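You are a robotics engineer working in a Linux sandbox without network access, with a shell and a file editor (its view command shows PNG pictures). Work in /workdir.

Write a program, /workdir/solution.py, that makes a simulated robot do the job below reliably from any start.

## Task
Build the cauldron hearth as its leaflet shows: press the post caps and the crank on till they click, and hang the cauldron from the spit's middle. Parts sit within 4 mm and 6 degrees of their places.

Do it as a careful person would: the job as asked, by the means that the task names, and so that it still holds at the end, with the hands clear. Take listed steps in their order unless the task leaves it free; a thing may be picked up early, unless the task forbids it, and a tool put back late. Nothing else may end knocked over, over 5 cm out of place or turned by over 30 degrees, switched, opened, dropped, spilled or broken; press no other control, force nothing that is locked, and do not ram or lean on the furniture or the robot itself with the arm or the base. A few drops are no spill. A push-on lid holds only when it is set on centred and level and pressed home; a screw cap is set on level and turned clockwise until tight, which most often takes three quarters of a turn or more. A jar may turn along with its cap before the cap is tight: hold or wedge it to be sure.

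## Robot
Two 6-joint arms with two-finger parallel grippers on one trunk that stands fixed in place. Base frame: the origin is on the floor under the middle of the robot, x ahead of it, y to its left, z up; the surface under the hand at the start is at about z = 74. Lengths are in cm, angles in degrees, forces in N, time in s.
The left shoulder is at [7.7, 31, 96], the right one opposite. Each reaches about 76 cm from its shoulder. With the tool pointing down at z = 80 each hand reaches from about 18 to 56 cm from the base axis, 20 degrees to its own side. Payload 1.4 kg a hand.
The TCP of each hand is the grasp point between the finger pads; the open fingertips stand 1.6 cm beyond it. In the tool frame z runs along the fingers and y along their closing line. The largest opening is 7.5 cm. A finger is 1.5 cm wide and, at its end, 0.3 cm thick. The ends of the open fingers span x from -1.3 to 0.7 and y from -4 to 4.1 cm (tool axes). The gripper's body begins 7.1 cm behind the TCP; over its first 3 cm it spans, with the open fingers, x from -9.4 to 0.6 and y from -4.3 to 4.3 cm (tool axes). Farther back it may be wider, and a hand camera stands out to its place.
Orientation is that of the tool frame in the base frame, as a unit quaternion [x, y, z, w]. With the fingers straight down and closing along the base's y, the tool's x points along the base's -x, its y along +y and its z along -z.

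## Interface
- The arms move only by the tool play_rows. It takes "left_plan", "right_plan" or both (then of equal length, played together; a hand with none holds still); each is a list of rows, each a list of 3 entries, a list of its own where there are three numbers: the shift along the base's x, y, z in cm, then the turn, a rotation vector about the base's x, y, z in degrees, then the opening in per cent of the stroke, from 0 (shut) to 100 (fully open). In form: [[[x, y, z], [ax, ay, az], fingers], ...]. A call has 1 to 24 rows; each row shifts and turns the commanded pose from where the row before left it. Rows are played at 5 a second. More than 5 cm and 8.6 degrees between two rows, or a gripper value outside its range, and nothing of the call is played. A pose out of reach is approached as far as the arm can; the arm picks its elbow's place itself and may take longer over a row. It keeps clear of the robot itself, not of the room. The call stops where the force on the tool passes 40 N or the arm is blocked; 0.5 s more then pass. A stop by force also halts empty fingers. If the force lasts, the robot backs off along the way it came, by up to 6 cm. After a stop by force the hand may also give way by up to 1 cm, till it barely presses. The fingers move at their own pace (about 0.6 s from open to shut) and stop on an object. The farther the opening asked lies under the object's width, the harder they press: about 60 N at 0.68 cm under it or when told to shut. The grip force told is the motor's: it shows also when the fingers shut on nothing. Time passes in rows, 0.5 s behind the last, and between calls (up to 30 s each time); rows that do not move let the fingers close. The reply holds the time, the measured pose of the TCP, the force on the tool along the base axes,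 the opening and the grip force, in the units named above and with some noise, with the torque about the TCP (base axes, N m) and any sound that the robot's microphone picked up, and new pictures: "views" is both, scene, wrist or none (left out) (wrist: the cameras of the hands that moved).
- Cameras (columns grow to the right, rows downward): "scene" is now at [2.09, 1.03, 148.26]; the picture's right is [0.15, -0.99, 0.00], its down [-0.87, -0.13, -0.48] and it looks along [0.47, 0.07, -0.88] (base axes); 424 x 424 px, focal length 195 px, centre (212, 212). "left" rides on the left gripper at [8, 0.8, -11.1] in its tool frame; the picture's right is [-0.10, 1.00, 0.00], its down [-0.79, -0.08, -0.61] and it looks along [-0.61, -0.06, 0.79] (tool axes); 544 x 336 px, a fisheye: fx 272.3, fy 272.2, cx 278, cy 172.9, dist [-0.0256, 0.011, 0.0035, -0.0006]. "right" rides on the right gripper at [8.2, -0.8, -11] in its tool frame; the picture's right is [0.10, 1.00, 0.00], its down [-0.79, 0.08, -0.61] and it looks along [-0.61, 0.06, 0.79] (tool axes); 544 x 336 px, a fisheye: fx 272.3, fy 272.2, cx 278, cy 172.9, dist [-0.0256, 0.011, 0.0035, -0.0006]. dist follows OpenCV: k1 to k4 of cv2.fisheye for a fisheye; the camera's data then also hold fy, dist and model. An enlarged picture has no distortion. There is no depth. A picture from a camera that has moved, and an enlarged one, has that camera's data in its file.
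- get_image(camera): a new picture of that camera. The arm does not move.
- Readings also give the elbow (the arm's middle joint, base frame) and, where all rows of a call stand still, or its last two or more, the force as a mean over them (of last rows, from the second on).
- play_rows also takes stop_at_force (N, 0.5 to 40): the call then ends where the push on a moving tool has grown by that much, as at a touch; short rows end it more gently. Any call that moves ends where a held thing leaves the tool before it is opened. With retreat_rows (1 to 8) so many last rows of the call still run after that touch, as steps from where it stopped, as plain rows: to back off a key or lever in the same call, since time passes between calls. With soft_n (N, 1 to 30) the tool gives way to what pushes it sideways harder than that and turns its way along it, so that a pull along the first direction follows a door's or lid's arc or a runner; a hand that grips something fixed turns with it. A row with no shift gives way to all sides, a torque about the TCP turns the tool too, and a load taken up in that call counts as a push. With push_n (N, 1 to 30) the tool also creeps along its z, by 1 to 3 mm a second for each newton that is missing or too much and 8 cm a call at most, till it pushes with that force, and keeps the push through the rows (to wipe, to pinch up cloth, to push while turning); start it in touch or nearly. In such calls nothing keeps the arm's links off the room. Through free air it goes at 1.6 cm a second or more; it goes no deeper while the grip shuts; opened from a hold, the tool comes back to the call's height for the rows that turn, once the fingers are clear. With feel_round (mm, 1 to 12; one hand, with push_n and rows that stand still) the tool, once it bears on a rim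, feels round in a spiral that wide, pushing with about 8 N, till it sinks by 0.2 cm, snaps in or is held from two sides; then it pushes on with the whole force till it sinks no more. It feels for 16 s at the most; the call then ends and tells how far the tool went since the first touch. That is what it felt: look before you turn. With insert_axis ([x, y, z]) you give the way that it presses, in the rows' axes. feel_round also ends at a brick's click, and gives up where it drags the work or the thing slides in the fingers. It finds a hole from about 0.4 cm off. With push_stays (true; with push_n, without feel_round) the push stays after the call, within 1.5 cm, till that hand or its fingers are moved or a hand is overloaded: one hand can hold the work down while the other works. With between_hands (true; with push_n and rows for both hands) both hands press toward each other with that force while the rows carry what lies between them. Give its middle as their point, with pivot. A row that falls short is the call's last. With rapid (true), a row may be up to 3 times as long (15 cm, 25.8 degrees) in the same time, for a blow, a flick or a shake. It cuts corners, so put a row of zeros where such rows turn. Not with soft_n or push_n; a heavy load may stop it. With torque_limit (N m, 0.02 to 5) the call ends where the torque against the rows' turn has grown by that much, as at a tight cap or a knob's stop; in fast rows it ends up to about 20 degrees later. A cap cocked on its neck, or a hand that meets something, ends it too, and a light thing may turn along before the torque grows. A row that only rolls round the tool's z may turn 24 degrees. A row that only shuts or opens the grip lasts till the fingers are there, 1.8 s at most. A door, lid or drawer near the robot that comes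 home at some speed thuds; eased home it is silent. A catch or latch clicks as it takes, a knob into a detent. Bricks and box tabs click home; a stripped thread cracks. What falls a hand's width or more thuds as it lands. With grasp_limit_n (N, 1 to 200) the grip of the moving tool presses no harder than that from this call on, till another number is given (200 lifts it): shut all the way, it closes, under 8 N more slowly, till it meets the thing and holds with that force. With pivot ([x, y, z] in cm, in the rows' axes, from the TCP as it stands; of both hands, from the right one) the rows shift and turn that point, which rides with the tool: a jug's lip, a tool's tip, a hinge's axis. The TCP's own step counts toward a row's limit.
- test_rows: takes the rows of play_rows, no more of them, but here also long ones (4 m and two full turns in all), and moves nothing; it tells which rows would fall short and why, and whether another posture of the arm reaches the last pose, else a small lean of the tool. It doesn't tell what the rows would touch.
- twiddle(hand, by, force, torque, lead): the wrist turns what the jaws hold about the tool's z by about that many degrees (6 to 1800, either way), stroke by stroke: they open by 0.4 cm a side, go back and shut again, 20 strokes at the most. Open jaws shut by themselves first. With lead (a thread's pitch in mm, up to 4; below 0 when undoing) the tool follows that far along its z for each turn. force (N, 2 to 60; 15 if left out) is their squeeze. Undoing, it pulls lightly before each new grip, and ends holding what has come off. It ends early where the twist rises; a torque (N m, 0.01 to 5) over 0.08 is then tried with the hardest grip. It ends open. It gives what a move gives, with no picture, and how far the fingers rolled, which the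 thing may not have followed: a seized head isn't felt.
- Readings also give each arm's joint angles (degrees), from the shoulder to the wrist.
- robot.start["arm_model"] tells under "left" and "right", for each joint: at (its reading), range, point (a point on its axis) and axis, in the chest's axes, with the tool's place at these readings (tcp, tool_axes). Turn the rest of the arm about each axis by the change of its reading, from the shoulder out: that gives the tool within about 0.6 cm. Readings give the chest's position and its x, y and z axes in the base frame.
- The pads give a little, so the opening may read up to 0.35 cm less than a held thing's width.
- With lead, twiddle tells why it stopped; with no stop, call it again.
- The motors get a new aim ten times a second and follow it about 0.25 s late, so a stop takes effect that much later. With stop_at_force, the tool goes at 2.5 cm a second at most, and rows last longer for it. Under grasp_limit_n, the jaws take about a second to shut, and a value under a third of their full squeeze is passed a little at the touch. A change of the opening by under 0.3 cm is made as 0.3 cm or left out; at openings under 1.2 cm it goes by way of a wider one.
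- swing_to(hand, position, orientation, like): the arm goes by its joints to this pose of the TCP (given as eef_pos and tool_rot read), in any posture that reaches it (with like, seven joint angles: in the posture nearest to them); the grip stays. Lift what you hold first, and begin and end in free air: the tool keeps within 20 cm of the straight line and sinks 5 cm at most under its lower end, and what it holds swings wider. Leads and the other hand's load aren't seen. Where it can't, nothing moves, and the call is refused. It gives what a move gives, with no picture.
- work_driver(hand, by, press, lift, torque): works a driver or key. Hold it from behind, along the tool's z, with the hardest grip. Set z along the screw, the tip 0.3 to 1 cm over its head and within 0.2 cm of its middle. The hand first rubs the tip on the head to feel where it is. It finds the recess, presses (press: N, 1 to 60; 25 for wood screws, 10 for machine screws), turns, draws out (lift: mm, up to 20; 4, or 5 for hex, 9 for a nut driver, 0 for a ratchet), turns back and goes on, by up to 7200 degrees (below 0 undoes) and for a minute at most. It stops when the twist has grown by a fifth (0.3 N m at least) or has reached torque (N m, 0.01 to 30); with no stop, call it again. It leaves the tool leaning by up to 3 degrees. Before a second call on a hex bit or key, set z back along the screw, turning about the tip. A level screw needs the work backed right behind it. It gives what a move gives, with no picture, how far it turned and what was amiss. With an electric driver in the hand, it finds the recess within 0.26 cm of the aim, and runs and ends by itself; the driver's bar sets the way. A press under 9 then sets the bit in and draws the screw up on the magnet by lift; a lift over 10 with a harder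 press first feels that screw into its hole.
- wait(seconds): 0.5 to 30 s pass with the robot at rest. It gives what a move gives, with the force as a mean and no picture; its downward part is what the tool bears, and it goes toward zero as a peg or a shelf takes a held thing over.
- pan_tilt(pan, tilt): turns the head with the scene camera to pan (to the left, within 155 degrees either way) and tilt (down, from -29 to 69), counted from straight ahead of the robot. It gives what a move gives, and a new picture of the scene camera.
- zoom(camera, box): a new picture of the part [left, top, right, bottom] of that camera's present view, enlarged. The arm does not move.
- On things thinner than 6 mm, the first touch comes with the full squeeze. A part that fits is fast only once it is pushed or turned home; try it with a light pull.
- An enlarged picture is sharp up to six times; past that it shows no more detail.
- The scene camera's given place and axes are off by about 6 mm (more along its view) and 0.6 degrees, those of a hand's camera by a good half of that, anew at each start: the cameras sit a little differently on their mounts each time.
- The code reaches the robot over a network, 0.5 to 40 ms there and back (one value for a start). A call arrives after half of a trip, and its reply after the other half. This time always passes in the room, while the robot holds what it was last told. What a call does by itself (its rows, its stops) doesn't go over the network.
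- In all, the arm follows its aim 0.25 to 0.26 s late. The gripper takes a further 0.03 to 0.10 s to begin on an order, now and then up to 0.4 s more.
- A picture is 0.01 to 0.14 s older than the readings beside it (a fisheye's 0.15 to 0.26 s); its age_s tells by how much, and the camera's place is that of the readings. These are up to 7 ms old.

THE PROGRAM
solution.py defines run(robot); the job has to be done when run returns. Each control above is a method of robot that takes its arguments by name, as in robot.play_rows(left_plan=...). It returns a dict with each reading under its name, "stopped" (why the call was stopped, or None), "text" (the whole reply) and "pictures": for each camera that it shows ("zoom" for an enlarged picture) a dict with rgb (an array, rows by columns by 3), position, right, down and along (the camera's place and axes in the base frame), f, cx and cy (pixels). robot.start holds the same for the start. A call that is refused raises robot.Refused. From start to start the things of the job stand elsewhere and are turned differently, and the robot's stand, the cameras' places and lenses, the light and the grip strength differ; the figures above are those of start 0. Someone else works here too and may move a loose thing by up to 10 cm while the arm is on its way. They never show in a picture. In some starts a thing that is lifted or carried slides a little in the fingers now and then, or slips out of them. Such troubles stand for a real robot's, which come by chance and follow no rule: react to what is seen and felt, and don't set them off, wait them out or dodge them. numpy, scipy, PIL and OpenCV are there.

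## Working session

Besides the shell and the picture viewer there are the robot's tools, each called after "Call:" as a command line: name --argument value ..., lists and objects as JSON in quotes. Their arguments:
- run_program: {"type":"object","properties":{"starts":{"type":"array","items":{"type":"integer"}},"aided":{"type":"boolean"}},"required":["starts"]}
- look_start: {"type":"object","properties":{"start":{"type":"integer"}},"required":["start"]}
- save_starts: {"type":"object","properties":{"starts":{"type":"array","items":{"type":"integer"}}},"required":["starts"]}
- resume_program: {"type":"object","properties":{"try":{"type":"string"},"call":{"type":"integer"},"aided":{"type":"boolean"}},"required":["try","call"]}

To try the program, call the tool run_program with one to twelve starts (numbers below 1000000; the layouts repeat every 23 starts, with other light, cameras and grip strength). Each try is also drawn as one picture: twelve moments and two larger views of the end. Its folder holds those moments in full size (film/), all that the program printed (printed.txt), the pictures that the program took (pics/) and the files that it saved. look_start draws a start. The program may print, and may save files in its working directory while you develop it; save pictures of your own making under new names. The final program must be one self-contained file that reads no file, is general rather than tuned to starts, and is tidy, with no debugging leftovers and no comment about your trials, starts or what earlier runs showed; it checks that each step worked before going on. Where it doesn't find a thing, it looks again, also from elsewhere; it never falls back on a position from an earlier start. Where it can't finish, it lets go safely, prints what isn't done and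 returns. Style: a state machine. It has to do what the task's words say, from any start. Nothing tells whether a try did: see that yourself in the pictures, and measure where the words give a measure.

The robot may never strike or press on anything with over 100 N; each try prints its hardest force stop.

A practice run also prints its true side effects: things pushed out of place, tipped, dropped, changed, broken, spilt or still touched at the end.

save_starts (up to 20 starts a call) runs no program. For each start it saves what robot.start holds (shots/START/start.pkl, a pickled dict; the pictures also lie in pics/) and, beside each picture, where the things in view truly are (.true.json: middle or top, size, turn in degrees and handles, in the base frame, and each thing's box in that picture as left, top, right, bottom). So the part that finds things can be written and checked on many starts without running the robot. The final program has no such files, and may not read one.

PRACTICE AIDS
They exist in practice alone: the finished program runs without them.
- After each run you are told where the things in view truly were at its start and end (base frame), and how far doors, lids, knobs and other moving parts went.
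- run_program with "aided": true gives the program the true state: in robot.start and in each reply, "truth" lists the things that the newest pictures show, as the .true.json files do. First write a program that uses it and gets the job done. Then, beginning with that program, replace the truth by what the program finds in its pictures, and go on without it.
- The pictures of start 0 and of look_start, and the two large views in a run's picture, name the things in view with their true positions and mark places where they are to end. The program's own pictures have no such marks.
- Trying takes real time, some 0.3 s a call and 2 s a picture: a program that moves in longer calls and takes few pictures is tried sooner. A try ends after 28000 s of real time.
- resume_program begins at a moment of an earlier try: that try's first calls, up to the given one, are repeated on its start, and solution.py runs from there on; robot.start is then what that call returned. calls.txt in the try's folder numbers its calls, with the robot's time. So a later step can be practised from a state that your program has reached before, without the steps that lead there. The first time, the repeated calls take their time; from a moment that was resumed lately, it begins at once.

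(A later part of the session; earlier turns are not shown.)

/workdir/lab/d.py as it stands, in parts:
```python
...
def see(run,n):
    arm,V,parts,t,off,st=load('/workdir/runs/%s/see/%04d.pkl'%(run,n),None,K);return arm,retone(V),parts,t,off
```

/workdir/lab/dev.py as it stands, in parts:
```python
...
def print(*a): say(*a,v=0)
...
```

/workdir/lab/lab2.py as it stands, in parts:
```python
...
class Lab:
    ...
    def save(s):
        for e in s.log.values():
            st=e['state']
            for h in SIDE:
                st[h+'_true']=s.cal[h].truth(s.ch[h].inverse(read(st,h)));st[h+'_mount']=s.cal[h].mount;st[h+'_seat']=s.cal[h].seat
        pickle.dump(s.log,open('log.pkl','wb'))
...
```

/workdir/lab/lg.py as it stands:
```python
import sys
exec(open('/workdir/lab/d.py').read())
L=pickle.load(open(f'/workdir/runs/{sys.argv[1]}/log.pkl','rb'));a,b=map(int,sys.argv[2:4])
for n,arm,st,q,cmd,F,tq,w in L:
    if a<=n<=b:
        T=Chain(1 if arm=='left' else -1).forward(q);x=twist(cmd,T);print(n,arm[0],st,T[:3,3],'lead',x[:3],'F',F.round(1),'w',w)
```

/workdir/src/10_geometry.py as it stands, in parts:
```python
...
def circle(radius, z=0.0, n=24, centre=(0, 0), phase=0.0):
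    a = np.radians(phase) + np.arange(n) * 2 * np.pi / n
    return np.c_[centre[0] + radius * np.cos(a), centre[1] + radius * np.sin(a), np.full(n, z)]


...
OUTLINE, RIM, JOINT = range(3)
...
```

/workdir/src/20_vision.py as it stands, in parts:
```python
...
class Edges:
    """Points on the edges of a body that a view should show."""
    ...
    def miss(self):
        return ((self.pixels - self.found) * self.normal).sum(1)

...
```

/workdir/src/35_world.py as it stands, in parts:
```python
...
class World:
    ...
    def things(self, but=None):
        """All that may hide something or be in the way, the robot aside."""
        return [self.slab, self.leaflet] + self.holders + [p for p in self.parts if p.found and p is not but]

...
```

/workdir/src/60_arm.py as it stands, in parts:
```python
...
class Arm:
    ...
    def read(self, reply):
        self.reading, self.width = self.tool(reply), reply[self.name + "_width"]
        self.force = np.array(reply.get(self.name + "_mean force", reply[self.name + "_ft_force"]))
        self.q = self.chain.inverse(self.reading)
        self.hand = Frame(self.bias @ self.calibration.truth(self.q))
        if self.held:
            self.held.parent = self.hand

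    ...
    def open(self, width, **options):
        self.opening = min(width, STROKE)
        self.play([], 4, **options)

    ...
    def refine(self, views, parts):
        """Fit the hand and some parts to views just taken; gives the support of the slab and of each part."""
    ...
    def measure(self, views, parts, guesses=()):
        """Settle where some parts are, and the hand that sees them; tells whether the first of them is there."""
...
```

```bash
cd /workdir; cat src/50_space.py src/55_grips.py; cat lab/why.py; cat src/45_hand.py
```

```text
# ---------------------------------------------------------------- keeping clear

# The robot's base and chest, each as the x and z that it reaches to.
BODY, SHOULDER_RADIUS = ((16.5, 86.0), (7.0, 100.0)), 7.0
SPHERE = directions(20)


def ball_dots(centres, radii):
    return (centres[:, None] + radii[:, None, None] * SPHERE).reshape(-1, 3)


def off_body(chain, q, opening):
    """How far the robot, by its own readings, has the hand and the wrist from its body in a stack of postures."""
    links, sizes = arm_balls(chain, q)
    x, y, z = np.moveaxis(np.concatenate([hand_centres(chain.forward(q), opening), links[:, :-3]], 1), -1, 0)
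    body = np.linalg.norm([x - chain.foot[0], y - chain.foot[1], np.maximum(z - chain.foot[2], 0)], axis=0) - SHOULDER_RADIUS
    for front, top in BODY:
        body = np.minimum(body, np.hypot(np.maximum(x - front, 0), np.maximum(z - top, 0)))
    return (body - np.r_[BALLS[:, 3], sizes[:-3]]).min(1)


def clearance(tree, centres, radii, limit):
    """How far the nearest ball of each row keeps from the tree's points, up to a limit."""
    room = np.full(len(centres), limit, float)
    for group in (radii < 0.8, radii >= 0.8):
        if group.any() and len(centres):
            distance = tree.query(centres[:, group], distance_upper_bound=limit + radii[group].max())[0]
            room = np.minimum(room, (distance - radii[group]).min(1))
    return room


class Space:
    """The room that the table, the things on it, the robot's body and the other arm leave to one arm.

    A plan keeps a reserve of room and reach, which a lenient space gives up."""

    def __init__(self, arm, but=(), alone=False, floor=0.0, lenient=False):
        self.arm, self.world, self.floor, self.lenient = arm, arm.world, floor, lenient
        dots = [carry(b.T, b.shape.dots) for b in arm.world.things() if b not in but and b is not arm.held]
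        self.tree = cKDTree(np.vstack(dots if alone else dots + [arm.other.dots()]))

    def room(self, T, q, opening, limit, load=None):
        """Clearance of the hand, the forearm and a load (points in the tool frame) in a stack of postures."""
        links, sizes = arm_balls(self.arm.chain, q)
        centres, radii = np.concatenate([hand_centres(T, opening), links], 1), np.r_[BALLS[:, 3], sizes]
        if load is not None:
            centres, radii = np.concatenate([centres, carry(T, load)], 1), np.r_[radii, np.full(len(load), 0.1)]
        room = (centres[..., 2] - self.world.level(centres) - radii).min(1) - self.floor
        live = room > -0.4
        room[live] = np.minimum(room[live], clearance(self.tree, centres[live], radii, limit))
        return np.minimum(room, limit)

    def cost(self, T, opening, need, load=None):
        """What speaks against each of a stack of hand poses; infinite if out of reach or tighter than need."""
        q = self.arm.calibration.posture(T)
        spare = leeway(q)
        least_spare, least_room, least_off = (0.5, -0.25, 0.1) if self.lenient else (4, 0, 0.6)
        live = spare > least_spare
        opening = np.broadcast_to(opening, len(T))
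        live[live] = off_body(self.arm.chain, q[live], opening[live]) > least_off
        room = self.room(T[live], q[live], opening[live], need + 1.2, load) - need
        cost = np.full(len(T), np.inf)
        cost[live] = 4 * np.exp(-np.maximum(room, 0) / 0.3) + 4 * np.exp(-spare[live] / 7)
        cost[live] += np.where(room < least_room, np.inf, 0)
        return cost

    def screened(self, eyes, point, skip):
        """Whether something stands in the line from each eye to a point, its last few centimetres aside."""
        to = eyes - point
        steps = np.linspace(skip, np.linalg.norm(to, axis=1), 16).T
        return clearance(self.tree, point + unit(to)[:, None] * steps[..., None], np.zeros(16), 0.9) < 0.8

    def route(self, goal, margin):
        """Postures, one for each row, that lead from the present one to the goal; None if there are none."""
        arm, calibration, rng = self.arm, self.arm.calibration, self.world.rng
        load, opening = arm.load(), arm.width
        ends = np.array([arm.q, goal])
        places = calibration.truth(ends)
        tight = self.room(places, ends, opening, margin, load)
        least_off = min(off_body(arm.chain, ends, opening).min() - 0.1, 0.5)

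        def spare(q):
            T = calibration.truth(q)
            away = np.linalg.norm(T[:, None, :3, 3] - places[:, :3, 3], axis=2)
            room = self.room(T, q, opening, margin + 1.5, load)
            need = np.minimum((tight - 0.1 - 0.2 * np.abs(tight) + 0.15 * away).min(1), margin)
            return np.minimum(room - need, off_body(arm.chain, q, opening) - least_off), room, T

        def leg(a, b):
            return np.linspace(a, b, int(np.abs(b - a).max() / 1.2) + 3)

        nodes = ends
        if spare(leg(*ends))[0].min() < 0:
            T = calibration.truth(np.linspace(*ends, 5))
            moves = [(back, up, pull) for back in (0, 3, 7) for up in (0, 4, 9, 16, 23) for pull in (0, 8)]
            vias = [shift(-pull, 0, up) @ U @ shift(0, 0, -back) for U in T for back, up, pull in moves]
            vias += [nudge(vias[i], rng.normal(0, (5, 5, 4, 0.4, 0.4, 0.4))) for i in rng.integers(len(vias), size=60)]
            q = calibration.posture(np.array(vias))
            q = q[leeway(q) > 1]
            q = q[np.abs(q[:, None] - ends).max(2).min(1) > 1]
            nodes = np.vstack([ends, q[spare(q)[0] > 0.2]])
        marks = np.c_[nodes / 4, calibration.truth(nodes)[:, :3, 3]]
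        length, tried = np.linalg.norm(marks[:, None] - marks, axis=2) + 2, set()
        while len(tried) < 500:
            before = dijkstra(length, indices=1, return_predecessors=True)[1]
            if before[0] < 0:
                return None
            path = [0]
            while path[-1] != 1:
                path.append(before[path[-1]])
            for a, b in zip(path, path[1:]):
                if (a, b) not in tried:
                    tried.add((a, b))
                    if spare(leg(nodes[a], nodes[b]))[0].min() < 0:
                        length[a, b] = length[b, a] = 0
                        length[[a, b]] *= 1.02
                        length[:, [a, b]] *= 1.02
                        break
            else:
                return np.vstack([self.pace(q, *spare(q)[1:]) for q in map(leg, nodes[path], nodes[path[1:]])])
        return None

    @staticmethod
    def pace(q, room, T):
        """Thin a straight leg out to rows, the shorter the less room there is; it ends with a row at rest."""
        shifts = np.linalg.norm(np.diff(T[:, :3, 3], axis=0), axis=1)
        turns = np.degrees(Rotation.from_matrix(T[1:, :3, :3] @ T[:-1, :3, :3].swapaxes(1, 2)).magnitude())
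        turns = np.maximum(turns, np.abs(np.diff(q, axis=0)).max(1))
        time = np.r_[0, np.cumsum(np.maximum(shifts, turns / 2) / np.clip(room[1:], 1.0, 3.2))]
        at = np.interp(np.linspace(0, time[-1], int(time[-1]) + 2), time, np.linspace(0, 1, len(q)))
        return q[0] + np.outer(np.r_[at[1:], 1], q[-1] - q[0])


# ---------------------------------------------------------------- choosing grips

# How much wider than a part the fingers stand to take it and to let it go.
TAKE_SLACK, LEAVE_SLACK = 1.4, 0.7
PASSING_COST, SET_DOWN_COST = 10.0, 22.0


class Grips:
    """Ways to hold a part: for each the tool's pose in the part's frame, once for every twin of the part."""

    def __init__(self, kind, poses, widths, drawbacks):
        self.kind, self.widths, self.drawbacks = kind, widths, drawbacks
        self.poses = pose(kind.twins) @ poses[:, None]
        self.tree = cKDTree(kind.shape.dots)
        self.stand_offs = np.full(len(poses), 3.0)
        near = np.arange(len(poses))
        while len(near):
            T = poses[near] @ pose(p=np.outer(self.stand_offs[near], -EZ))
            near = near[np.minimum(self.room(T, widths[near] + TAKE_SLACK), self.room(T, widths[near] / 2)) < 1.2]
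            self.stand_offs[near] += 1.5

    def room(self, T, opening):
        return clearance(self.tree, hand_centres(T, opening), BALLS[:, 3], 1.3)

    def workable(self):
        """Those in which the hand meets the part with its pads only, and can be drawn off it."""
        keep = np.flatnonzero(self.stand_offs < 11)
        for back in (0, 0.7, 1.5, 3, 5):
            keep = keep[self.room(self.poses[keep, 0] @ shift(0, 0, -back), self.widths[keep] + 0.5) > 0.15]
        return Grips(self.kind, self.poses[keep, 0], self.widths[keep], self.drawbacks[keep])

    @cached_property
    def lay_costs(self):
        """What speaks against each grip for laying the part down: the hand has to come from above and clear the ground."""
        ups, poses = self.kind.ups.T, self.poses[:, 0]
        height = (hand_centres(poses, self.widths + LEAVE_SLACK) @ ups - BALLS[:, 3:4]).min(1) - (self.kind.shape.points @ ups).min(0)
        steep = -poses[:, :3, 2] @ ups
        return np.where((height > 0.06) & (steep > 0.7), 5 * (1 - steep), np.inf).min(1)

    def costs(self, space, course, slack, watch=None):
        """What speaks against each grip on a part that rests at the first pose of a course and is carried along it.

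        watch is a point that the camera should see well, the way that the part goes there, and the part's pose."""
        count = self.poses.shape[1]
        poses = self.poses.reshape(-1, 4, 4)
        widths, stand_offs = np.repeat(self.widths, count), np.repeat(self.stand_offs, count)
        stages = [(course[0], 0, slack, 0.05), (course[0], 1, slack, 0.7), (course[0], 0.5, slack, 0.2),
                  (course[0], 0.2, slack, 0.1)] + [(T, 0, 0, 0.05) for T in course[1:]]
        cost, live = np.zeros(len(poses)), np.arange(len(poses))
        for T, back, extra, need in stages:
            hands = T @ poses[live] @ pose(p=np.outer(back * stand_offs[live], -EZ))
            cost[live] = np.maximum(cost[live], space.cost(hands, widths[live] + extra, need))
            live = live[np.isfinite(cost[live])]
        if watch is not None and len(live):
            point, way, T = watch
            cameras = T @ poses[live] @ space.arm.calibration.mount
            x, y, z = carry(inverse(cameras), point).T
            slant = np.degrees(np.arccos(unit(point - cameras[:, :3, 3]) @ way))
            cost[live] += np.minimum(((slant - 52) / 20) ** 2, 4) + np.linalg.norm([x, y, z], axis=0) / 8
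            cost[live] += 6 * ((np.abs(y) > 0.52 * z) | (np.abs(x) > z))
            cost[live] += 3 * space.screened(cameras[:, :3, 3], point, 3.0)
        return cost.reshape(-1, count)

    def hand(self, k, twin=0):
        """Points on the hand that has this grip, in the part's frame."""
        return ball_dots(hand_centres(self.poses[k, twin][None], self.widths[k] + LEAVE_SLACK)[0], BALLS[:, 3])


def sample(costs, n):
    """Up to n of the choices with a finite cost: all of the cheapest, ever fewer of the dearer ones."""
    order = np.argsort(costs)[:np.isfinite(costs).sum()]
    return order[np.unique(np.geomspace(1, len(order), n).astype(int)) - 1] if len(order) else order


class Handover:
    """The best way to pass a part from one hand to the other in the air; its cost is infinite if there is none.

    Each side comes as an arm, its grips, and what each of them costs before or after the passing."""

    def __init__(self, giver, gives, give_costs, taker, takes, take_costs):
        self.cost, self.giver, self.taker, self.takes = np.inf, giver, taker, takes
        self.give = self.offer = self.take = None
        rng, pairs = giver.world.rng, []
        best_gives, best_takes = sample(give_costs, 60), sample(take_costs, 60)
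        if not len(best_gives) or not len(best_takes):
            return
        twins = np.arange(0, takes.poses.shape[1], 1 + takes.kind.round)
        b, twin = (m.ravel() for m in np.meshgrid(best_takes, twins))
        for a in best_gives:
            tree, room = cKDTree(gives.hand(a)), np.full(len(b), 1.2)
            away = gives.poses[a, 0, :3, 2]
            for back, gone, slack in ((0, 0, TAKE_SLACK), (0, 0, 0), (1.5, 0, TAKE_SLACK), (4, 0, TAKE_SLACK),
                                      (0, 1.5, 0), (0, 4, 0)):
                live = room > 0.3
                T = shift(gone * away) @ takes.poses[b[live], twin[live]] @ shift(0, 0, -back)
                centres = hand_centres(T, takes.widths[b[live]] + slack)
                room[live] = np.minimum(room[live], clearance(tree, centres, BALLS[:, 3], 1.2))
            cost = give_costs[a] + take_costs[b] + 10 * np.exp(-np.abs(room) / 0.4)
            pairs += [(cost[i], a, b[i], twin[i]) for i in np.flatnonzero(room > 0.3)]
        spaces = [Space(arm, alone=True) for arm in (giver, taker)]
        offers = pose(np.array([aim(giver.side * rng.uniform(-130, 30), rng.uniform(-10, 100), rng.uniform(-70, 70))
                                for _ in range(2500)]), rng.uniform((28, -12, 88), (44, 12, 106), (2500, 3)))
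        offer_costs = spaces[0].cost(offers, STROKE, 3.0) + spaces[0].cost(offers @ shift(0, 0, -6), STROKE, 2.0)
        offers, offer_costs = offers[np.isfinite(offer_costs)], offer_costs[np.isfinite(offer_costs)]
        for cost, a, k, twin in sorted(pairs)[:400]:
            if cost + 1 > self.cost:
                break
            parts = offers @ inverse(gives.poses[a, 0])
            grasps = parts @ takes.poses[k, twin]
            ease = offer_costs + 4 * np.exp(-leeway(taker.chain.inverse(grasps)) / 7)
            ease += 2 * (1 - parts[:, 2, 2]) * takes.kind.stands
            for i in np.argsort(ease)[:4]:
                if ease[i] < 8 and cost + ease[i] < self.cost:
                    ease[i] += self.crowding(spaces[1], offers[i], grasps[i], parts[i], takes.stand_offs[k])
                    if cost + ease[i] < self.cost:
                        self.cost, self.give, self.offer, self.take = cost + ease[i], a, offers[i], (k, twin)

    def crowding(self, space, offer, grasp, part, stand_off):
        """What speaks against the taker's pose, given the table and the giver's arm."""
        shape = self.takes.kind.shape
        hands = np.array([grasp, grasp @ shift(0, 0, -stand_off - 1)])
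        cost = space.cost(hands, STROKE, 2.5, carry(inverse(grasp) @ part, shape.dots[::20])).max()
        if np.isinf(cost):
            return cost
        (ours, sizes), (theirs, _) = (arm_balls(arm.chain, arm.calibration.posture(T[None]))
                                      for arm, T in ((self.taker, grasp), (self.giver, offer)))
        for links, other_links, T in ((ours, theirs, offer), (theirs, ours, grasp)):
            tree = cKDTree(ball_dots(np.r_[other_links[0], hand_centres(T[None], STROKE)[0]], np.r_[sizes, BALLS[:, 3]]))
            cost += np.inf if clearance(tree, links, sizes, 3.0)[0] < 2.5 else 0
        return cost


exec(open('/workdir/lab/d.py').read())
def ck(run,n,st='choose'):
    f=[f for f in sorted(glob.glob(f'/workdir/runs/{run}/ck/*_{st}.pkl')) if int(f.split('/')[-1][:4])<=n][-1]
    job=load(f,None,K)[0];return job
def why(job,part=None,seat=None):
    part=part or job.part;seat=seat or job.seat;G=part.kind.grips
    print(part.kind.name,part.middle,'axis',part.T[:3,2],'grips',G.poses.shape[:2])
    for a in job.arms:
        sp=Space(a,[part],alone=True,lenient=True);H=(part.T@G.poses).reshape(-1,4,4);w=np.repeat(G.widths,G.poses.shape[1]);q=a.calibration.posture(H)
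        r=leeway(q)>0.5;b=r.copy();b[r]=off_body(a.chain,q[r],w[r]+1.4)>0.1
        room=np.full(len(H),-9.);room[b]=sp.room(H[b],q[b],w[b]+1.4,2)
        lift=[shift(0,0,h)@part.T for h in (0,1.5,3)];c=G.costs(sp,lift,TAKE_SLACK);pl=seat.costs(G,sp)[0]
        print(a.name,'reach',r.sum(),'body',b.sum(),'room',(room>-.2).sum(),'best room',room.max(),'picks',np.isfinite(c).sum(),c.min(),'places',np.isfinite(pl).sum(),'both',np.isfinite(c.min(1)+pl).sum())
# ---------------------------------------------------------------- the shape of the hand

STROKE = 7.5
# Sections of a finger in the tool frame: z, the x of its slanted back, its thickness.
FINGER = np.array([(1.6, -0.5, 0.3), (-0.9, -3.0, 0.7), (-3.1, -5.2, 1.7), (-4.7, -7.5, 2.5), (-5.3, -9.6, 2.6),
                   (-6.4, -9.6, 2.6)])
FINGER_FRONT = 0.65


def finger_shape(side):
    rows = [[(x, side * y, z) for x in (FINGER_FRONT, back) for y in (0, thick)] for z, back, thick in FINGER]
    return Shape([Solid(np.array(a + b), "black") for a, b in zip(rows, rows[1:])])


def palm_shape():
    return Shape([box((-9.4, 0.9), (-4.4, 4.4), (-8.8, -6.4), "black"),
                  rod((-4.4, 0, -8.8), (-4.4, 0, -19), 3.2, "black", 8), rod((0, 0, -10), (7, 0, -13), 1.0, "black", 6)])


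def hand_balls():
    """Balls that fill the shut hand: x, y, z, radius, and the share of the opening by which each moves."""
    balls, z = [], FINGER[0, 0] - 0.15
    while z > FINGER[-1, 0]:
        back, thick = (np.interp(-z, -FINGER[:, 0], FINGER[:, k]) for k in (1, 2))
        r = thick / 2
        pitch = max(0.4, 1.3 * r)
        balls += [(x, side * r, z, r, side / 2) for side in (1, -1)
                  for x in np.linspace(back + r, FINGER_FRONT - r, int((FINGER_FRONT - back) / pitch) + 1)]
        z -= pitch
    balls += [(x, y, -7.6, 1.6, 0) for x in np.linspace(-8.4, -0.4, 5) for y in np.linspace(-3.4, 3.4, 4)]
    balls += [(-4.4, 0, z, 3.3, 0) for z in (-10.5, -13, -15.5)] + [(-8.3, 0, -10, 2.2, 0)]
    balls += [(8.6, y, -11.9, 2.0, 0) for y in (-0.8, 0.8)] + [(x, 0, -10 - x / 3, 1.6, 0) for x in (1, 3.5, 6)]
    return np.array(balls)


BALLS = hand_balls()
PIECES = finger_shape(1), finger_shape(-1), palm_shape()


def hand_centres(T, opening):
    """Where the hand's balls lie in a stack of poses, each with its own opening."""
    return carry(T, BALLS[:, :3]) + (BALLS[:, 4] * np.reshape(opening, (-1, 1)))[..., None] * T[:, None, :3, 1]


def arm_balls(chain, q):
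    """Centres and radii of balls that cover the wrist and the forearm in a stack of postures."""
    points, axes, _ = chain.links(q)
    elbow, knuckle, wrist = points[:, 2], points[:, 3], points[:, 4]
    centres = [wrist + k * axes[:, 4] for k in (-7, -3.5, 0, 3.5, 7)]
    centres += [(wrist + knuckle) / 2] + [knuckle + t * (elbow - knuckle) for t in (0, 0.2, 0.4, 0.6)]
    return np.stack(centres, 1), np.array([3.8] * 5 + [5.5] * 5)
```

```bash
cd /workdir; python3 lab/lg.py 032_start55 723 733; grep "^4[89][0-9] " runs/031_start48/full.txt | cut -c1-130 | head -12;  grep "^17[23][0-9] " runs/032_start70/full.txt | cut -c1-130 | head
```

```text
0 724 l pick [48.03 24.23 86.26] lead [0. -0.27 -0.4] F [0.7 -0. 0.6] w 1.77
0 725 l pick [48.21 24.33 84.66] lead [0. -0.24 -0.32] F [-1.6 0.1 0.3] w 1.77
0 726 l pick [48.26 24.35 84.63] lead [-0.05 -0.26 -0.29] F [0.1 -0.2 -0.] w 0.34
0 727 l pick [48.26 24.35 84.63] lead [-0.05 -0.26 -0.29] F [-0.5 -0.3 0.1] w 0.34
0 728 l pick [48.1 24.42 87.23] lead [0.25 -0.32 0.54] F [-0.3 -0.2 -1.2] w 0.30
0 730 l hand_over [46.26 6.37 91.92] lead [-6.72 -12.45 2.81] F [-2.2 2.4 1.4] w 0.30
0 731 l hand_over [43.44 -2.62 93.91] lead [-3.9 -3.46 0.82] F [-0.3 1. -0.1] w 0.00
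0 732 l recover [43.5 -2.55 93.9] lead [-0.19 -0.42 0.23] F [0.1 -0.4 -0.2] w 0.00
0 733 l recover [43.55 -2.54 93.94] lead [-0.23 -0.39 -0.04] F [-0.3 -0.1 0.6] w 0.00
480 see cap [0. 0.9 1.] h 0.12 p 0.14 0.2 e [0.01 -0.16 0.01] tilt 0.7/0 ray 0.1%
480 miss [-0.01 0.05 0.84]
480 placed cap miss [-0.01 0.05 0.84] true off [-0. 0.2 -0.] 663s
480 - choose 0s
480 plan cap left w 2.80 pad [0. 0. 0.7] z [-0.1 0. -1.] off 4.50
483 see cap [0. 0.85] h 0.06 p 0.19 1.9 e [-0.19 0.21 -0.07] tilt 121.7/124 ray -0.1%
485 see cap [0. 0.85] h 0.05 p 0.06 0.3 e [-0.2 0.16 -0.04] tilt 122.0/124 ray -0.3%
490 - pick 10s
491 see cap [0. 0.82] h 0.00 p 0.07 0.6 e [-0.13 0.25 -0.03] tilt 122.6/124 ray -0.4%
491 - carry 2s
492 > stopped in row 13 (left hand): the held thing left the tool; the commanded pose is now the measured one
492 setback: stopped in row 13 (left hand): the held thing left the tool; the commanded pose is now the measured one
1720 see spit [0.91 0.83] h 0.14 p 0.18 2.1 e [0.16 0.63 -0.23] tilt 66.0/66 ray -1.7%
1728 - pick 19s
1729 see spit [0.93 0.81] h 0.16 p 0.11 1.2 e [0.09 0.79 -0.27] tilt 65.5/66 ray -3.2%
1731 > stopped in row 16 (right hand): the held thing left the tool; the commanded pose is now the measured one
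1731 setback: stopped in row 16 (right hand): the held thing left the tool; the commanded pose is now the measured one
1732 > heard: thud, thud
1735 - recover 2s
1736 - finish 1s
1736 not done: spit, cap, cap, big gear, little gear, crank, cauldron
1736 - report 0s
```

```bash
cd /workdir; ls runs/032_start57 runs/032_start57/film; for s in 49 50 56 57; do grep -h "placed \(spit\|big\|little\|crank\|cauld\)" runs/032_start$s/full.txt | cut -c1-100; echo; done; python3 - <<'E'
import glob,re
for s in (49,50,56,57):
    L=open(f'/workdir/runs/032_start{s}/full.txt').read().split('\n')
    print(s,[l for l in L if ' see ' in l][-4:])
E
```

```text
runs/032_start57:
calls.txt
ck
dbg
film
film.png
full.txt
loc
log.pkl
pics
printed.txt
see
solution.py

runs/032_start57/film:
00_0s.png
01_44s.png
02_102s.png
03_150s.png
04_220s.png
05_343s.png
06_475s.png
07_732s.png
08_857s.png
09_1004s.png
10_1241s.png
11_1398s.png
422 placed spit miss [-0.06 0.1 0.16] true off [0.1 -0.1 -0.] 575s
538 placed big gear miss [0.09 0.09 2.05] true off [0. -0. -0.1] 708s
579 placed little gear miss [0.04 0.04 0.68] true off [-0.2 0.1 -0.1] 770s
666 placed crank miss [-0.14 0.04 0.96] true off [-0. 0.2 -0.] 920s
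720 placed cauldron miss [0. 0.16 1.62] true off [-0. 0.1 0.1] 999s

523 placed spit miss [-0.03 0.08 0.18] true off [0.1 -0.1 0.] 627s
652 placed big gear miss [0.01 0.02 0.16] true off [-0. 0. -0.1] 765s
687 placed little gear miss [0.04 0.04 0.78] true off [-0.1 0.1 -0.1] 820s
778 placed crank miss [-0.06 0.14 0.48] true off [0. 0. 0.] 960s
834 placed cauldron miss [-0.01 0.2 0.86] true off [0.1 -0.2 0.1] 1046s

483 placed spit miss [-0.01 0.07 0.34] true off [0. -0. -0.] 626s
632 placed big gear miss [-0. 0.02 0.34] true off [-0. 0. -0.1] 827s
687 placed little gear miss [0.08 0.01 0.98] true off [-0.1 -0. -0.1] 923s
787 placed crank miss [0.18 0.04 2.13] true off [-0. -0. -0.] 1066s
825 placed cauldron miss [0.01 0.04 1.62] true off [-0. 0. 0.1] 1114s

453 placed spit miss [-0.09 0.21 0.11] true off [0. 0.1 -0.] 583s
606 placed big gear miss [0.04 0.05 0.32] true off [-0.1 0.1 -0.1] 774s
645 placed little gear miss [-0.1 0.05 0.25] true off [-0.1 0.1 -0.1] 841s
747 placed crank miss [-0.07 0.14 2.25] true off [0.1 0. 0.] 1000s
785 placed cauldron miss [0.01 0.19 1.43] true off [-0. 0.2 0.1] 1059s

49 ['738 see big gear [0.87 0.84 0.91] h 0.10 p 0.14 0.4 e [0.08 -0.01 0. ] tilt 90.4/90 ray 0.2%', '741 see little gear [0. 0.83 0.91] h 0.05 p 0.06 0.1 e [-0.08 -0.01 0.06] tilt 90.2/90 ray -0.5%', '743 see crank [0.9 0.9 0.] h 0.12 p 0.11 0.3 e [0.13 -0.02 -0.09] tilt 89.4/90 ray 0.8%', '747 see cauldron [0.93 0.63 0.94] h 0.04 p 0.05 0.2 e [0.04 -0.06 -0.1] tilt 0.3/0 ray 0.6%']
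50 ['851 see big gear [0.98 0.66 0.98] h 0.12 p 0.20 0.8 e [0.02 -0. -0.04] tilt 89.4/90 ray 0.2%', '853 see little gear [1. 0.8 0.96] h 0.06 p 0.05 0.3 e [0.01 0.15 0.08] tilt 90.4/90 ray -0.8%', '857 see crank [0.88 0.86 0. ] h 0.08 p 0.07 0.4 e [0.06 0.08 -0.02] tilt 89.3/90 ray 0.4%', '860 see cauldron [0.91 0.66 0.87] h 0.10 p 0.11 0.6 e [-0.01 0.13 -0.07] tilt 0.4/0 ray 0.5%']
56 ['845 see big gear [0.99 0.91 0.96] h 0.11 p 0.16 0.2 e [0.05 0.06 0.15] tilt 89.8/90 ray -0.6%', '847 see little gear [0.91 0.74 0.83] h 0.19 p 0.23 0.5 e [0.16 -0.04 0.11] tilt 90.0/90 ray 0.1%', '849 see crank [0.88 0.9 0. ] h 0.23 p 0.24 0.5 e [0.07 0.04 -0.02] tilt 89.2/90 ray 0.4%', '851 see cauldron [0.92 0.7 0.94] h 0.19 p 0.25 0.1 e [-0.05 0.04 0.02] tilt 1.2/0 ray -0.2%']
57 ['809 see little gear [0.85 0.59 0. ] h 0.14 p 0.16 0.2 e [0.04 -0.17 0.12] tilt 89.5/90 ray -0.7%', '811 see crank [0.89 0.81 0. ] h 0.09 p 0.10 1.1 e [0.05 0.13 -0.17] tilt 90.7/90 ray 1.2%', '813 see cauldron [0.93 0.67 0.93] h 0.06 p 0.07 0.3 e [0.06 0.12 -0.01] tilt 1.6/0 ray 0.4%', '816 see cauldron [0.94 0.62 0.77] h 0.11 p 0.09 0.3 e [0.19 -0.05 -0.12] tilt 0.5/0 ray 1.1%']
```

```bash
cd /workdir; cat > /tmp/a.py <<'E'
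exec(open('/workdir/lab/d.py').read())
ims=[]
for run,n in (('032_start75',793),('032_start75',807),('032_start57',813)):
    arm,V,parts,t,off=see(run,n);arm.refine(V,parts);v=V[-1]
    E=Edges(v,parts[0],arm.world.things());E.measure(3);lo=E.pixels.min(0)-15;hi=E.pixels.max(0)+15
    k=640/(hi-lo).max();M=np.array([[k,0,-k*lo[0]],[0,k,-k*lo[1]]])
    im=cv2.warpAffine((255*(v.rgb/255.)**.6).astype(np.uint8),M,(520,640),flags=cv2.INTER_CUBIC)
    main=E.contour|(E.kind!=OUTLINE)
    for p,m,c,mn in zip(E.pixels,E.miss(),E.clear,main):
        cv2.circle(im,tuple(np.round((p-lo)*k*16).astype(int)),24 if mn else 14,(0,255,255) if abs(m)<1.5 and c>.5 else (255,255,0) if c<=.5 else (255,0,255),-1,cv2.LINE_AA,4)
    ims.append(im)
Image.fromarray(np.hstack(ims)).save('/tmp/o.png')
E
python3 /tmp/a.py; sed -n 95,263p src/10_geometry.py
```

```text
        self.radius = np.linalg.norm(self.points - self.centre, axis=1).max()
        edges = []
        for f, neighbours in enumerate(hull.neighbors):
            for k, g in enumerate(neighbours):
                if f < g and face[f] != face[g]:
                    a, b = hull.points[np.delete(hull.simplices[f], k)]
                    edges += pieces(a, b, hull.equations[f, :3], hull.equations[g, :3])
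        self.edges = np.array(edges)
        self.triangles, self.normals = hull.points[hull.simplices], hull.equations[:, :3]


def pieces(a, b, n0, n1):
    """An edge with its two face normals, cut into lengths of 3 cm at most."""
    ends = np.linspace(a, b, int(np.linalg.norm(np.subtract(b, a)) / 3) + 2)
    return [np.array([p, q, n0, n1], float) for p, q in zip(ends, ends[1:])]


def circle(radius, z=0.0, n=24, centre=(0, 0), phase=0.0):
    a = np.radians(phase) + np.arange(n) * 2 * np.pi / n
    return np.c_[centre[0] + radius * np.cos(a), centre[1] + radius * np.sin(a), np.full(n, z)]


def rectangle(x, y, z, centre=(0, 0)):
    return np.array([[centre[0] + i * x / 2, centre[1] + j * y / 2, z]
                     for i, j in ((1, 1), (-1, 1), (-1, -1), (1, -1))])


def directions(n):
    """Unit vectors spread evenly over the sphere."""
    k = np.arange(n) + 0.5
    z, a = 1 - 2 * k / n, k * np.pi * (3 - 5 ** 0.5)
    return np.c_[np.sqrt(1 - z * z) * np.cos(a), np.sqrt(1 - z * z) * np.sin(a), z]


def box(x, y, z, colour, T=None):
    """A block between the given limits on each axis."""
    corners = [[i, j, k] for i in x for j in y for k in z]
    return Solid(carry(pose() if T is None else T, corners), colour)


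def prism(outline, z, colour, T=None):
    """A convex outline in the xy plane, drawn out between two heights."""
    return Solid(carry(pose() if T is None else T, [[*p[:2], k] for p in outline for k in z]), colour)


def band(inner, outer, z, colour, n):
    """A flat ring in n pieces."""
    a, b = circle(inner, 0, n), circle(outer, 0, n)
    return [prism([a[i - 1], b[i - 1], a[i], b[i]], z, colour) for i in range(n)]


def lathe(profile, colour, T=None, n=24):
    """A body of revolution about z, from (radius, z) pairs."""
    points = np.vstack([circle(r, z, n) if r else [[0, 0, z]] for r, z in profile])
    return Solid(carry(pose() if T is None else T, points), colour)


def ball(radius, height, centre, colour, n=16):
    a = np.linspace(0, np.pi, n // 2 + 1)
    profile = [(round(radius * np.sin(t), 9), height * np.cos(t)) for t in a]
    return lathe(profile, colour, shift(centre), n)


def rod(a, b, radius, colour, n=16):
    d = np.subtract(b, a)
    return lathe([(radius, 0), (radius, np.linalg.norm(d))], colour, pose(turn_onto(EZ, d), a), n)


OUTLINE, RIM, JOINT = range(3)


def mark(points, normal=EZ, kind=RIM, closed=True):
    """Lines on a face: the rim of a hole (listed anticlockwise) or a dark joint."""
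    points = list(points)
    ends = zip(points, points[1:] + points[:1] if closed else points[1:])
    return [(e, kind) for a, b in ends for e in pieces(a, b, normal, normal)]


class Shape:
    """Convex pieces and the lines drawn on them."""

    def __init__(self, solids, marks=()):
        self.solids = solids
        self.points = np.vstack([s.points for s in solids])
        self.centre = (self.points.min(0) + self.points.max(0)) / 2
        self.radius = np.linalg.norm(self.points - self.centre, axis=1).max()
        edges = np.concatenate([s.edges for s in solids])
        middle, n0, n1 = edges[:, :2].mean(1), edges[:, 2], edges[:, 3]
        bare = np.minimum(self.distance(middle + 0.03 * n0 - 0.01 * n1, 0.1),
                          self.distance(middle + 0.03 * n1 - 0.01 * n0, 0.1)) > 0
        self.edges = np.concatenate([edges[bare]] + [e[None] for e, _ in marks])
        self.kind = np.array([OUTLINE] * bare.sum() + [k for _, k in marks])
        self.sharp = (self.edges[:, 2] * self.edges[:, 3]).sum(1) < 0.6

    def surface(self, spacing):
        """Points about evenly spread over the outside, their normals, colours and the area of each."""
        triangles = np.concatenate([s.triangles for s in self.solids])
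        normals = np.concatenate([s.normals for s in self.solids])
        colours = np.array([s.colour for s in self.solids for _ in s.normals])
        sides = triangles[:, 1:] - triangles[:, :1]
        total = np.cumsum(np.linalg.norm(np.cross(sides[:, 0], sides[:, 1]), axis=1) / 2)
        k = np.searchsorted(total, np.arange(0.5, total[-1] / spacing ** 2 - 0.5) * spacing ** 2)
        u = np.outer(np.arange(len(k)), (0.7548777, 0.5698403)) % 1
        u = np.where(u.sum(1, keepdims=True) > 1, 1 - u, u)
        points = triangles[k, 0] + (u[:, :, None] * sides[k]).sum(1)
        bare = self.distance(points + 0.02 * normals[k], 0.1) > 0
        return points[bare], normals[k][bare], colours[k][bare], spacing ** 2

    @cached_property
    def dots(self):
        """Points that stand for the shape in tests of clearance."""
        points, _, _, area = self.surface(0.5)
        return self.surface(max(0.25, np.sqrt(len(points) * area / 3000)))[0]

    def blocks(self, eye, points, margin=0.0):
        """Which sight lines from eye to the points (in the shape's frame) pass through it."""
        length = np.linalg.norm(points - eye, axis=1)
        rays = (points - eye) / length[:, None]
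        length = length - 0.04 - 2 * margin
        hit = np.zeros(len(points), bool)
        for s in self.solids:
            to = s.centre - eye
            along = rays @ to
            reach = s.radius + margin
            near = np.flatnonzero(~hit & (to @ to - along ** 2 < reach ** 2) & (along - reach < length))
            if len(near):
                height = s.planes[:, :3] @ eye + s.planes[:, 3] - margin + 0.01
                slope = rays[near] @ s.planes[:, :3].T
                t = -height / np.where(np.abs(slope) < 1e-9, 1e-9, slope)
                enter = np.where(slope < 0, t, 0).max(1)
                leave = np.where(slope >= 0, t, np.inf).min(1)
                hit[near] = enter < np.minimum(leave, length[near])
        return hit

    def distance(self, points, limit=2.0):
        """About how far each point (in the shape's frame) lies outside it, up to a limit."""
        best = np.full(len(points), limit)
        close = np.flatnonzero(((points - self.centre) ** 2).sum(1) < (self.radius + limit) ** 2)
        for s in self.solids if len(close) else ():
            near = close[((points[close] - s.centre) ** 2).sum(1) < (s.radius + limit) ** 2]
            if len(near):
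                d = (points[near] @ s.planes[:, :3].T + s.planes[:, 3]).max(1)
                best[near] = np.minimum(best[near], d)
        return best


class Frame:
    """A pose, perhaps riding on another one, with the shape that sits there."""

    def __init__(self, T, parent=None, shape=None, margin=0.0):
        self.local, self.parent, self.shape, self.margin = T, parent, shape, margin

    @property
    def T(self):
        return self.local if self.parent is None else self.parent.T @ self.local

    @T.setter
    def T(self, T):
        self.local = T if self.parent is None else inverse(self.parent.T) @ T

    def attach(self, parent):
        T = self.T
        self.parent = parent
        self.T = T

    def rides_on(self, other):
        return self is other or (self.parent is not None and self.parent.rides_on(other))
```

View /tmp/o.png

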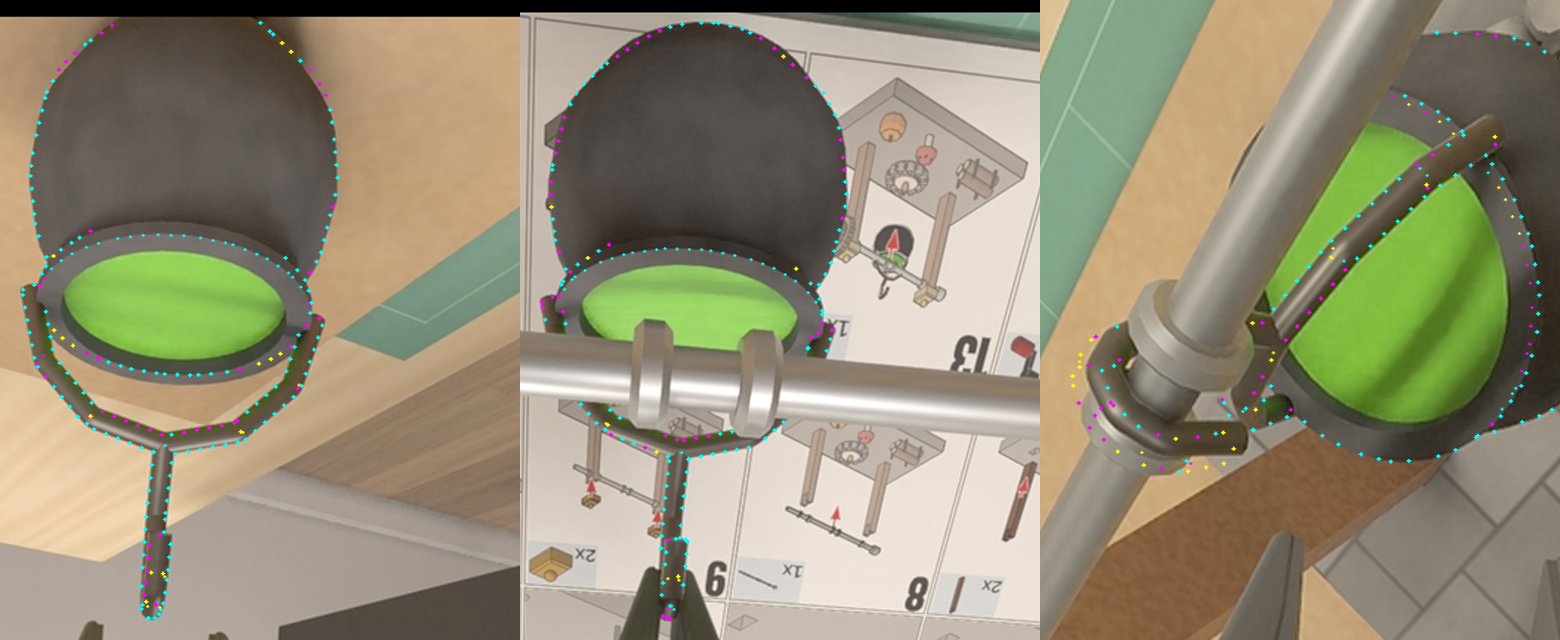

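```bash
cd /workdir; ls -la lab | awk '{print $5,$9}' | tr '\n' ' '; cat lab/v.py; sed -n 1,94p src/10_geometry.py | grep -n "^def \|^class "; cat src/25_colour.py
```

```text
  4096 . 4096 .. 3717 base.py 1738 d.py 8358 dev.py 1611 e1.py 1103 e10.py 1148 e11.py 927 e2.py 1799 e3.py 1730 e4.py 1585 e5.py 1273 e6.py 1325 e7.py 2651 e8.py 205 e9.py 433 ed.py 485 fake.py 5194 lab2.py 319 lg.py 566 loc.py 1894 mc.py 1670 off.py 2192 pfit.py 1113 pot.py 739 ray.py 1330 replay.py 221 s.py 1239 scale.py 3129 shapes.py 800 tr.py 558 trk.py 4654 v.py 1033 why.py 827 x1.py import glob,pickle,sys
for _f in [f.split('/')[-1][:-3] for f in sorted(glob.glob('/workdir/src/*.py'))]:
    exec(compile(open(f'/workdir/src/{_f}.py').read(),_f,'exec'))
from PIL import Image
np.set_printoptions(precision=2,suppress=True,linewidth=170)
def loadv(run):
    log=pickle.load(open(run+'/log.pkl','rb'))
    F=sorted(glob.glob(run+'/pics/*zoom.png'),key=lambda f:int(f.split('/')[-1].split('_')[0]));out=[]
    for f,n in zip(F,[n for n in sorted(log) if n>0 and log[n]['call'][0]=='zoom']):
        e=log[n];c=dict(e['pictures']['zoom']);c['rgb']=np.array(Image.open(f).convert('RGB'))
        T=pose(Rotation.from_matrix(np.c_[c['right'],c['down'],c['along']]).as_matrix(),c['position'])
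        v=View(c,Frame(T));v.T0=T.copy();v.cam=e['call'][1]['camera'];v.state=e['state'];v.n=n;v.tag=e.get('tag');out.append(v)
    return log,out
def draw(view,edges,scale=2,crop=None,pad=25):
    im=cv2.resize(view.rgb,None,fx=scale,fy=scale,interpolation=cv2.INTER_CUBIC)
    for e in edges:
        if e.view is not view or not len(e): continue
        good=np.abs(e.miss())<1.2 if hasattr(e,'found') else np.ones(len(e),bool)
        for p,g in zip(e.pixels,good):
            cv2.circle(im,tuple(np.round(((p+.5)*scale-.5)*16).astype(int)),14,(0,255,255) if g else (255,0,255),-1,cv2.LINE_AA,4)
    if crop:
        P=np.vstack([e.pixels for e in edges if e.view is view and len(e)]);lo=np.maximum((P.min(0)-pad)*scale,0).astype(int);hi=((P.max(0)+pad)*scale).astype(int)
        im=im[lo[1]:hi[1],lo[0]:hi[0]]
    return im
def sheet(ims,fn,cols=3,size=None):
    if size: ims=[cv2.resize(i,None,fx=size/max(i.shape[:2]),fy=size/max(i.shape[:2]),interpolation=cv2.INTER_AREA if size<max(i.shape[:2]) else cv2.INTER_CUBIC) for i in ims]
    w=max(i.shape[1] for i in ims);h=max(i.shape[0] for i in ims);M=np.zeros((h*((len(ims)+cols-1)//cols),w*cols,3),np.uint8)
    for k,i in enumerate(ims): M[k//cols*h:k//cols*h+i.shape[0],k%cols*w:k%cols*w+i.shape[1]]=i
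    Image.fromarray(M).save(fn)
def loadt(run):
    log,V=loadv(run)
    for v in V:
        if v.cam!='scene': v.hand=Frame(v.state[v.cam+'_true'].copy());v.camera=Frame(v.state[v.cam+'_mount'].copy(),v.hand)
    return log,V
def rect(v,o,a,b,ra,rb,ppc,grid=1,title=''):
    o,a,b=map(lambda x:np.array(x,float),(o,a,b))
    us=ra[0]+(np.arange(int((ra[1]-ra[0])*ppc))+.5)/ppc;vs=rb[1]-(np.arange(int((rb[1]-rb[0])*ppc))+.5)/ppc
    uv=v.project(o+us[None,:,None]*a+vs[:,None,None]*b).astype(np.float32)
    im=cv2.remap((255*(v.rgb/255.)**.7).astype(np.uint8),uv,None,cv2.INTER_CUBIC);ov=im.copy()
    for u in np.arange(np.ceil(ra[0]/grid)*grid,ra[1],grid):
        x=int(round((u-ra[0])*ppc-.5));cv2.line(ov,(x,0),(x,im.shape[0]),(0,255,255));cv2.putText(im,'%g'%u,(x+1,10),0,.35,(255,255,255))
    for w in np.arange(np.ceil(rb[0]/grid)*grid,rb[1],grid):
        y=int(round((rb[1]-w)*ppc-.5));cv2.line(ov,(0,y),(im.shape[1],y),(0,255,255));cv2.putText(im,'%g'%w,(1,y-1),0,.35,(255,255,255))
    im=cv2.addWeighted(im,.72,ov,.28,0);cv2.putText(im,title,(20,25),0,.5,(255,255,0));return im
def facing(v,p): 
    d=np.array(p)-v.camera.T[:3,3];return unit(np.cross(d,EZ))
def pack(ims,fn,W=1500):
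    x=y=h=0;P=[]
    for i in ims:
        if x+i.shape[1]>W: x=0;y+=h;h=0
        P.append((x,y));x+=i.shape[1]+3;h=max(h,i.shape[0]+3)
    M=np.zeros((y+h,W,3),np.uint8)
    for (x,y),i in zip(P,ims): M[y:y+i.shape[0],x:x+i.shape[1]]=i
    Image.fromarray(M).save(fn)
def plot(x,y,c=None,title='',xl=None,yl=None,size=(260,260),line=False):
    x,y=np.asarray(x,float),np.asarray(y,float);W,H=size;im=np.full((H,W,3),255,np.uint8)
    xl=xl or (x.min()-1e-9,x.max()+1e-9);yl=yl or (y.min()-1e-9,y.max()+1e-9)
    X=lambda x:25+(x-xl[0])/(xl[1]-xl[0])*(W-30);Y=lambda y:H-15-(y-yl[0])/(yl[1]-yl[0])*(H-30)
    def ticks(a,b):
        s=10**np.floor(np.log10((b-a)/2));s*=[k for k in(.5,1,2,5) if (b-a)/s/k<8][0];return np.arange(np.ceil(a/s)*s,b,s)
    for t in ticks(*xl): cv2.line(im,(int(X(t)),15),(int(X(t)),H-15),(215,)*3);cv2.putText(im,'%g'%round(t,4),(int(X(t))-8,H-3),0,.33,(0,0,0))
    for t in ticks(*yl): cv2.line(im,(25,int(Y(t))),(W-5,int(Y(t))),(215,)*3);cv2.putText(im,'%g'%round(t,4),(0,int(Y(t))+3),0,.33,(0,0,0))
    P=[(0,0,255),(255,0,0),(0,150,0),(255,150,0),(150,0,150),(0,170,170),(0,0,0)];c=np.zeros(len(x),int) if c is None else np.asarray(c,int)
    for i,(a,b) in enumerate(zip(x,y)):
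        if np.isfinite(a+b):
            cv2.circle(im,(int(X(a)),int(Y(b))),2,P[c[i]%7],-1)
            if line and i and c[i]==c[i-1]: cv2.line(im,(int(X(x[i-1])),int(Y(y[i-1]))),(int(X(a)),int(Y(b))),P[c[i]%7])
    cv2.putText(im,title,(30,11),0,.4,(0,0,0));return im
6:def unit(v):
11:def turn(axis, degrees):
15:def rotvec(R):
19:def turn_onto(a, b):
28:def angle(a, b):
32:def pose(R=np.eye(3), p=(0, 0, 0)):
39:def shift(*p):
43:def inverse(T):
48:def carry(T, points):
54:def twist(A, B):
59:def nudge(T, x):
63:def gap(A, B):
69:def spread(cm, degrees, axes=None):
76:def about(covariance, lever):
83:class Solid:
# ---------------------------------------------------------------- finding shapes by their colours

# Tone of each material as against the board's, then its spread in brightness and in tint.
PALETTE = {
    "board": ((0.0, 0.0, 0.0), 0.4, 0.06), "table": ((0.2, -0.13, -0.09), 0.4, 0.055),
    "mat": ((-0.06, -0.92, -0.23), 0.35, 0.1), "holder": ((-0.1, -0.1, -0.1), 0.4, 0.06),
    "slab": ((-0.11, -0.33, -0.4), 0.25, 0.06), "paper": ((0.0, -0.32, -0.37), 0.6, 0.15),
    "white": ((0.3, -0.29, -0.32), 0.35, 0.08), "grey": ((-0.45, -0.3, -0.35), 0.35, 0.08),
    "black": ((-0.95, -0.3, -0.38), 0.35, 0.11), "steel": ((-0.1, -0.27, -0.33), 0.6, 0.11),
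    "brass": ((-0.38, 0.05, 0.48), 0.45, 0.18), "copper": ((-0.43, 0.46, 0.13), 0.4, 0.14),
    "red": ((-0.42, 0.95, -0.22), 0.45, 0.26), "orange": ((-0.22, 0.58, 0.5), 0.4, 0.22),
    "bark": ((-0.55, -0.01, -0.18), 0.3, 0.07), "wood": ((-0.62, 0.25, 0.05), 0.35, 0.1),
    "brew": ((-0.36, -1.29, 1.05), 0.4, 0.3)}
GROUNDS = ("board", "table", "mat")
BEARINGS = directions(160)


class Skin:
    """Points on a shape, and the area that each stands for as seen from each bearing."""

    def __init__(self, shape):
        points, _, _, area = shape.surface(0.3)
        self.points, normals, self.colours, area = shape.surface(np.sqrt(len(points) * area / 260))
        self.palette = sorted(set(self.colours))
        self.shown = np.array([area * np.maximum(normals @ d, 0) * ~shape.blocks(100 * d, self.points + 0.03 * normals)
                               for d in BEARINGS], np.float32)
        self.area = float(np.median(self.shown.sum(1)))


class Colours:
    """For each pixel of a view, how much more it looks like a given material than like its ground."""

    def __init__(self, view, bodies, slab):
        self.view = view
        self.tone = view.tone[::2, ::2] - view.balance
        self.ground = np.max([self.likeness(c) for c in GROUNDS], axis=0) + 0.003
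        self.ground = np.maximum(self.ground, self.likeness("slab") * self.cover(slab, slab.shape.solids[:1]))
        self.known = np.zeros_like(self.ground)
        for body in bodies + view.screens:
            for colour in {s.colour for s in body.shape.solids}:
                cover = self.cover(body, [s for s in body.shape.solids if s.colour == colour])
                if cover.any():
                    self.known = np.maximum(self.known, cv2.dilate(cover, np.ones((5, 5))) * 4 * self.likeness(colour))
        self.maps = {}

    def likeness(self, colour):
        mean, light, tint = PALETTE[colour]
        z = (self.tone - np.float32(mean)) / np.float32([light, tint, tint])
        return (1 + (z * z).sum(2) / 6) ** -4.5 * np.float32(0.06 / tint)

    def cover(self, body, solids):
        mask = np.zeros(self.tone.shape[:2], np.uint8)
        back = inverse(self.view.camera.T) @ body.T
        for solid in solids:
            d = carry(back, solid.points)
            d = d[d[:, 2] > 1]
            if len(d) > 2:
                pixels = (self.view.centre + self.view.f * d[:, :2] / d[:, 2:]) / 2
                cv2.fillConvexPoly(mask, cv2.convexHull(np.round(pixels).astype(np.int32)), 1)
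        return mask

    def odds(self, colour, blur=0):
        if (colour, blur) not in self.maps:
            if blur:
                out = cv2.GaussianBlur(self.odds(colour), (0, 0), blur / 2)
            else:
                own = self.likeness(colour)
                out = (own - self.ground) / (own + self.ground + self.known)
            self.maps[colour, blur] = out
        return self.maps[colour, blur]

    def score(self, skin, R, p, blur=0.0):
        """For each pose, the area (cm2) that looks as it should less the area that doesn't, and all that shows."""
        C = self.view.camera.T
        to_eye = C[:3, 3] - p
        shown = skin.shown[(np.einsum("nij,ni->nj", R, to_eye) @ BEARINGS.T).argmax(1)]
        d = (skin.points @ (C[:3, :3].T @ R).transpose(0, 2, 1) - (to_eye @ C[:3, :3])[:, None]).astype(np.float32)
        pixels = (np.float32(self.view.centre) + np.float32(self.view.f) * d[..., :2] / np.maximum(d[..., 2:], 1)) / 2
        blur = round(blur * self.view.f / np.linalg.norm(to_eye[0]) / 2) * 2
        total = np.zeros(len(p))
        for colour in skin.palette:
            k = skin.colours == colour
            odds = cv2.remap(self.odds(colour, blur), pixels[:, k], None, cv2.INTER_LINEAR)
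            total += (odds * shown[:, k]).sum(1)
        return total, shown.sum(1)

    def spots(self, colour, z, area):
        """Patches of a colour that are about as large as the given area, as points at height z."""
        mask = (self.odds(colour, 3) > 0.25).astype(np.uint8)
        _, _, stats, centres = cv2.connectedComponentsWithStats(cv2.morphologyEx(mask, cv2.MORPH_CLOSE, np.ones((3, 3))))
        if len(centres) < 2:
            return []
        points = self.view.at_height(2 * centres[1:], z)
        size = stats[1:, 4] * (2 * np.linalg.norm(points - self.view.camera.T[:3, 3], axis=1) / self.view.f) ** 2 / area
        return [(min(s, 1 / s), p) for s, p in zip(size, points) if 0.06 < s < 4]
```

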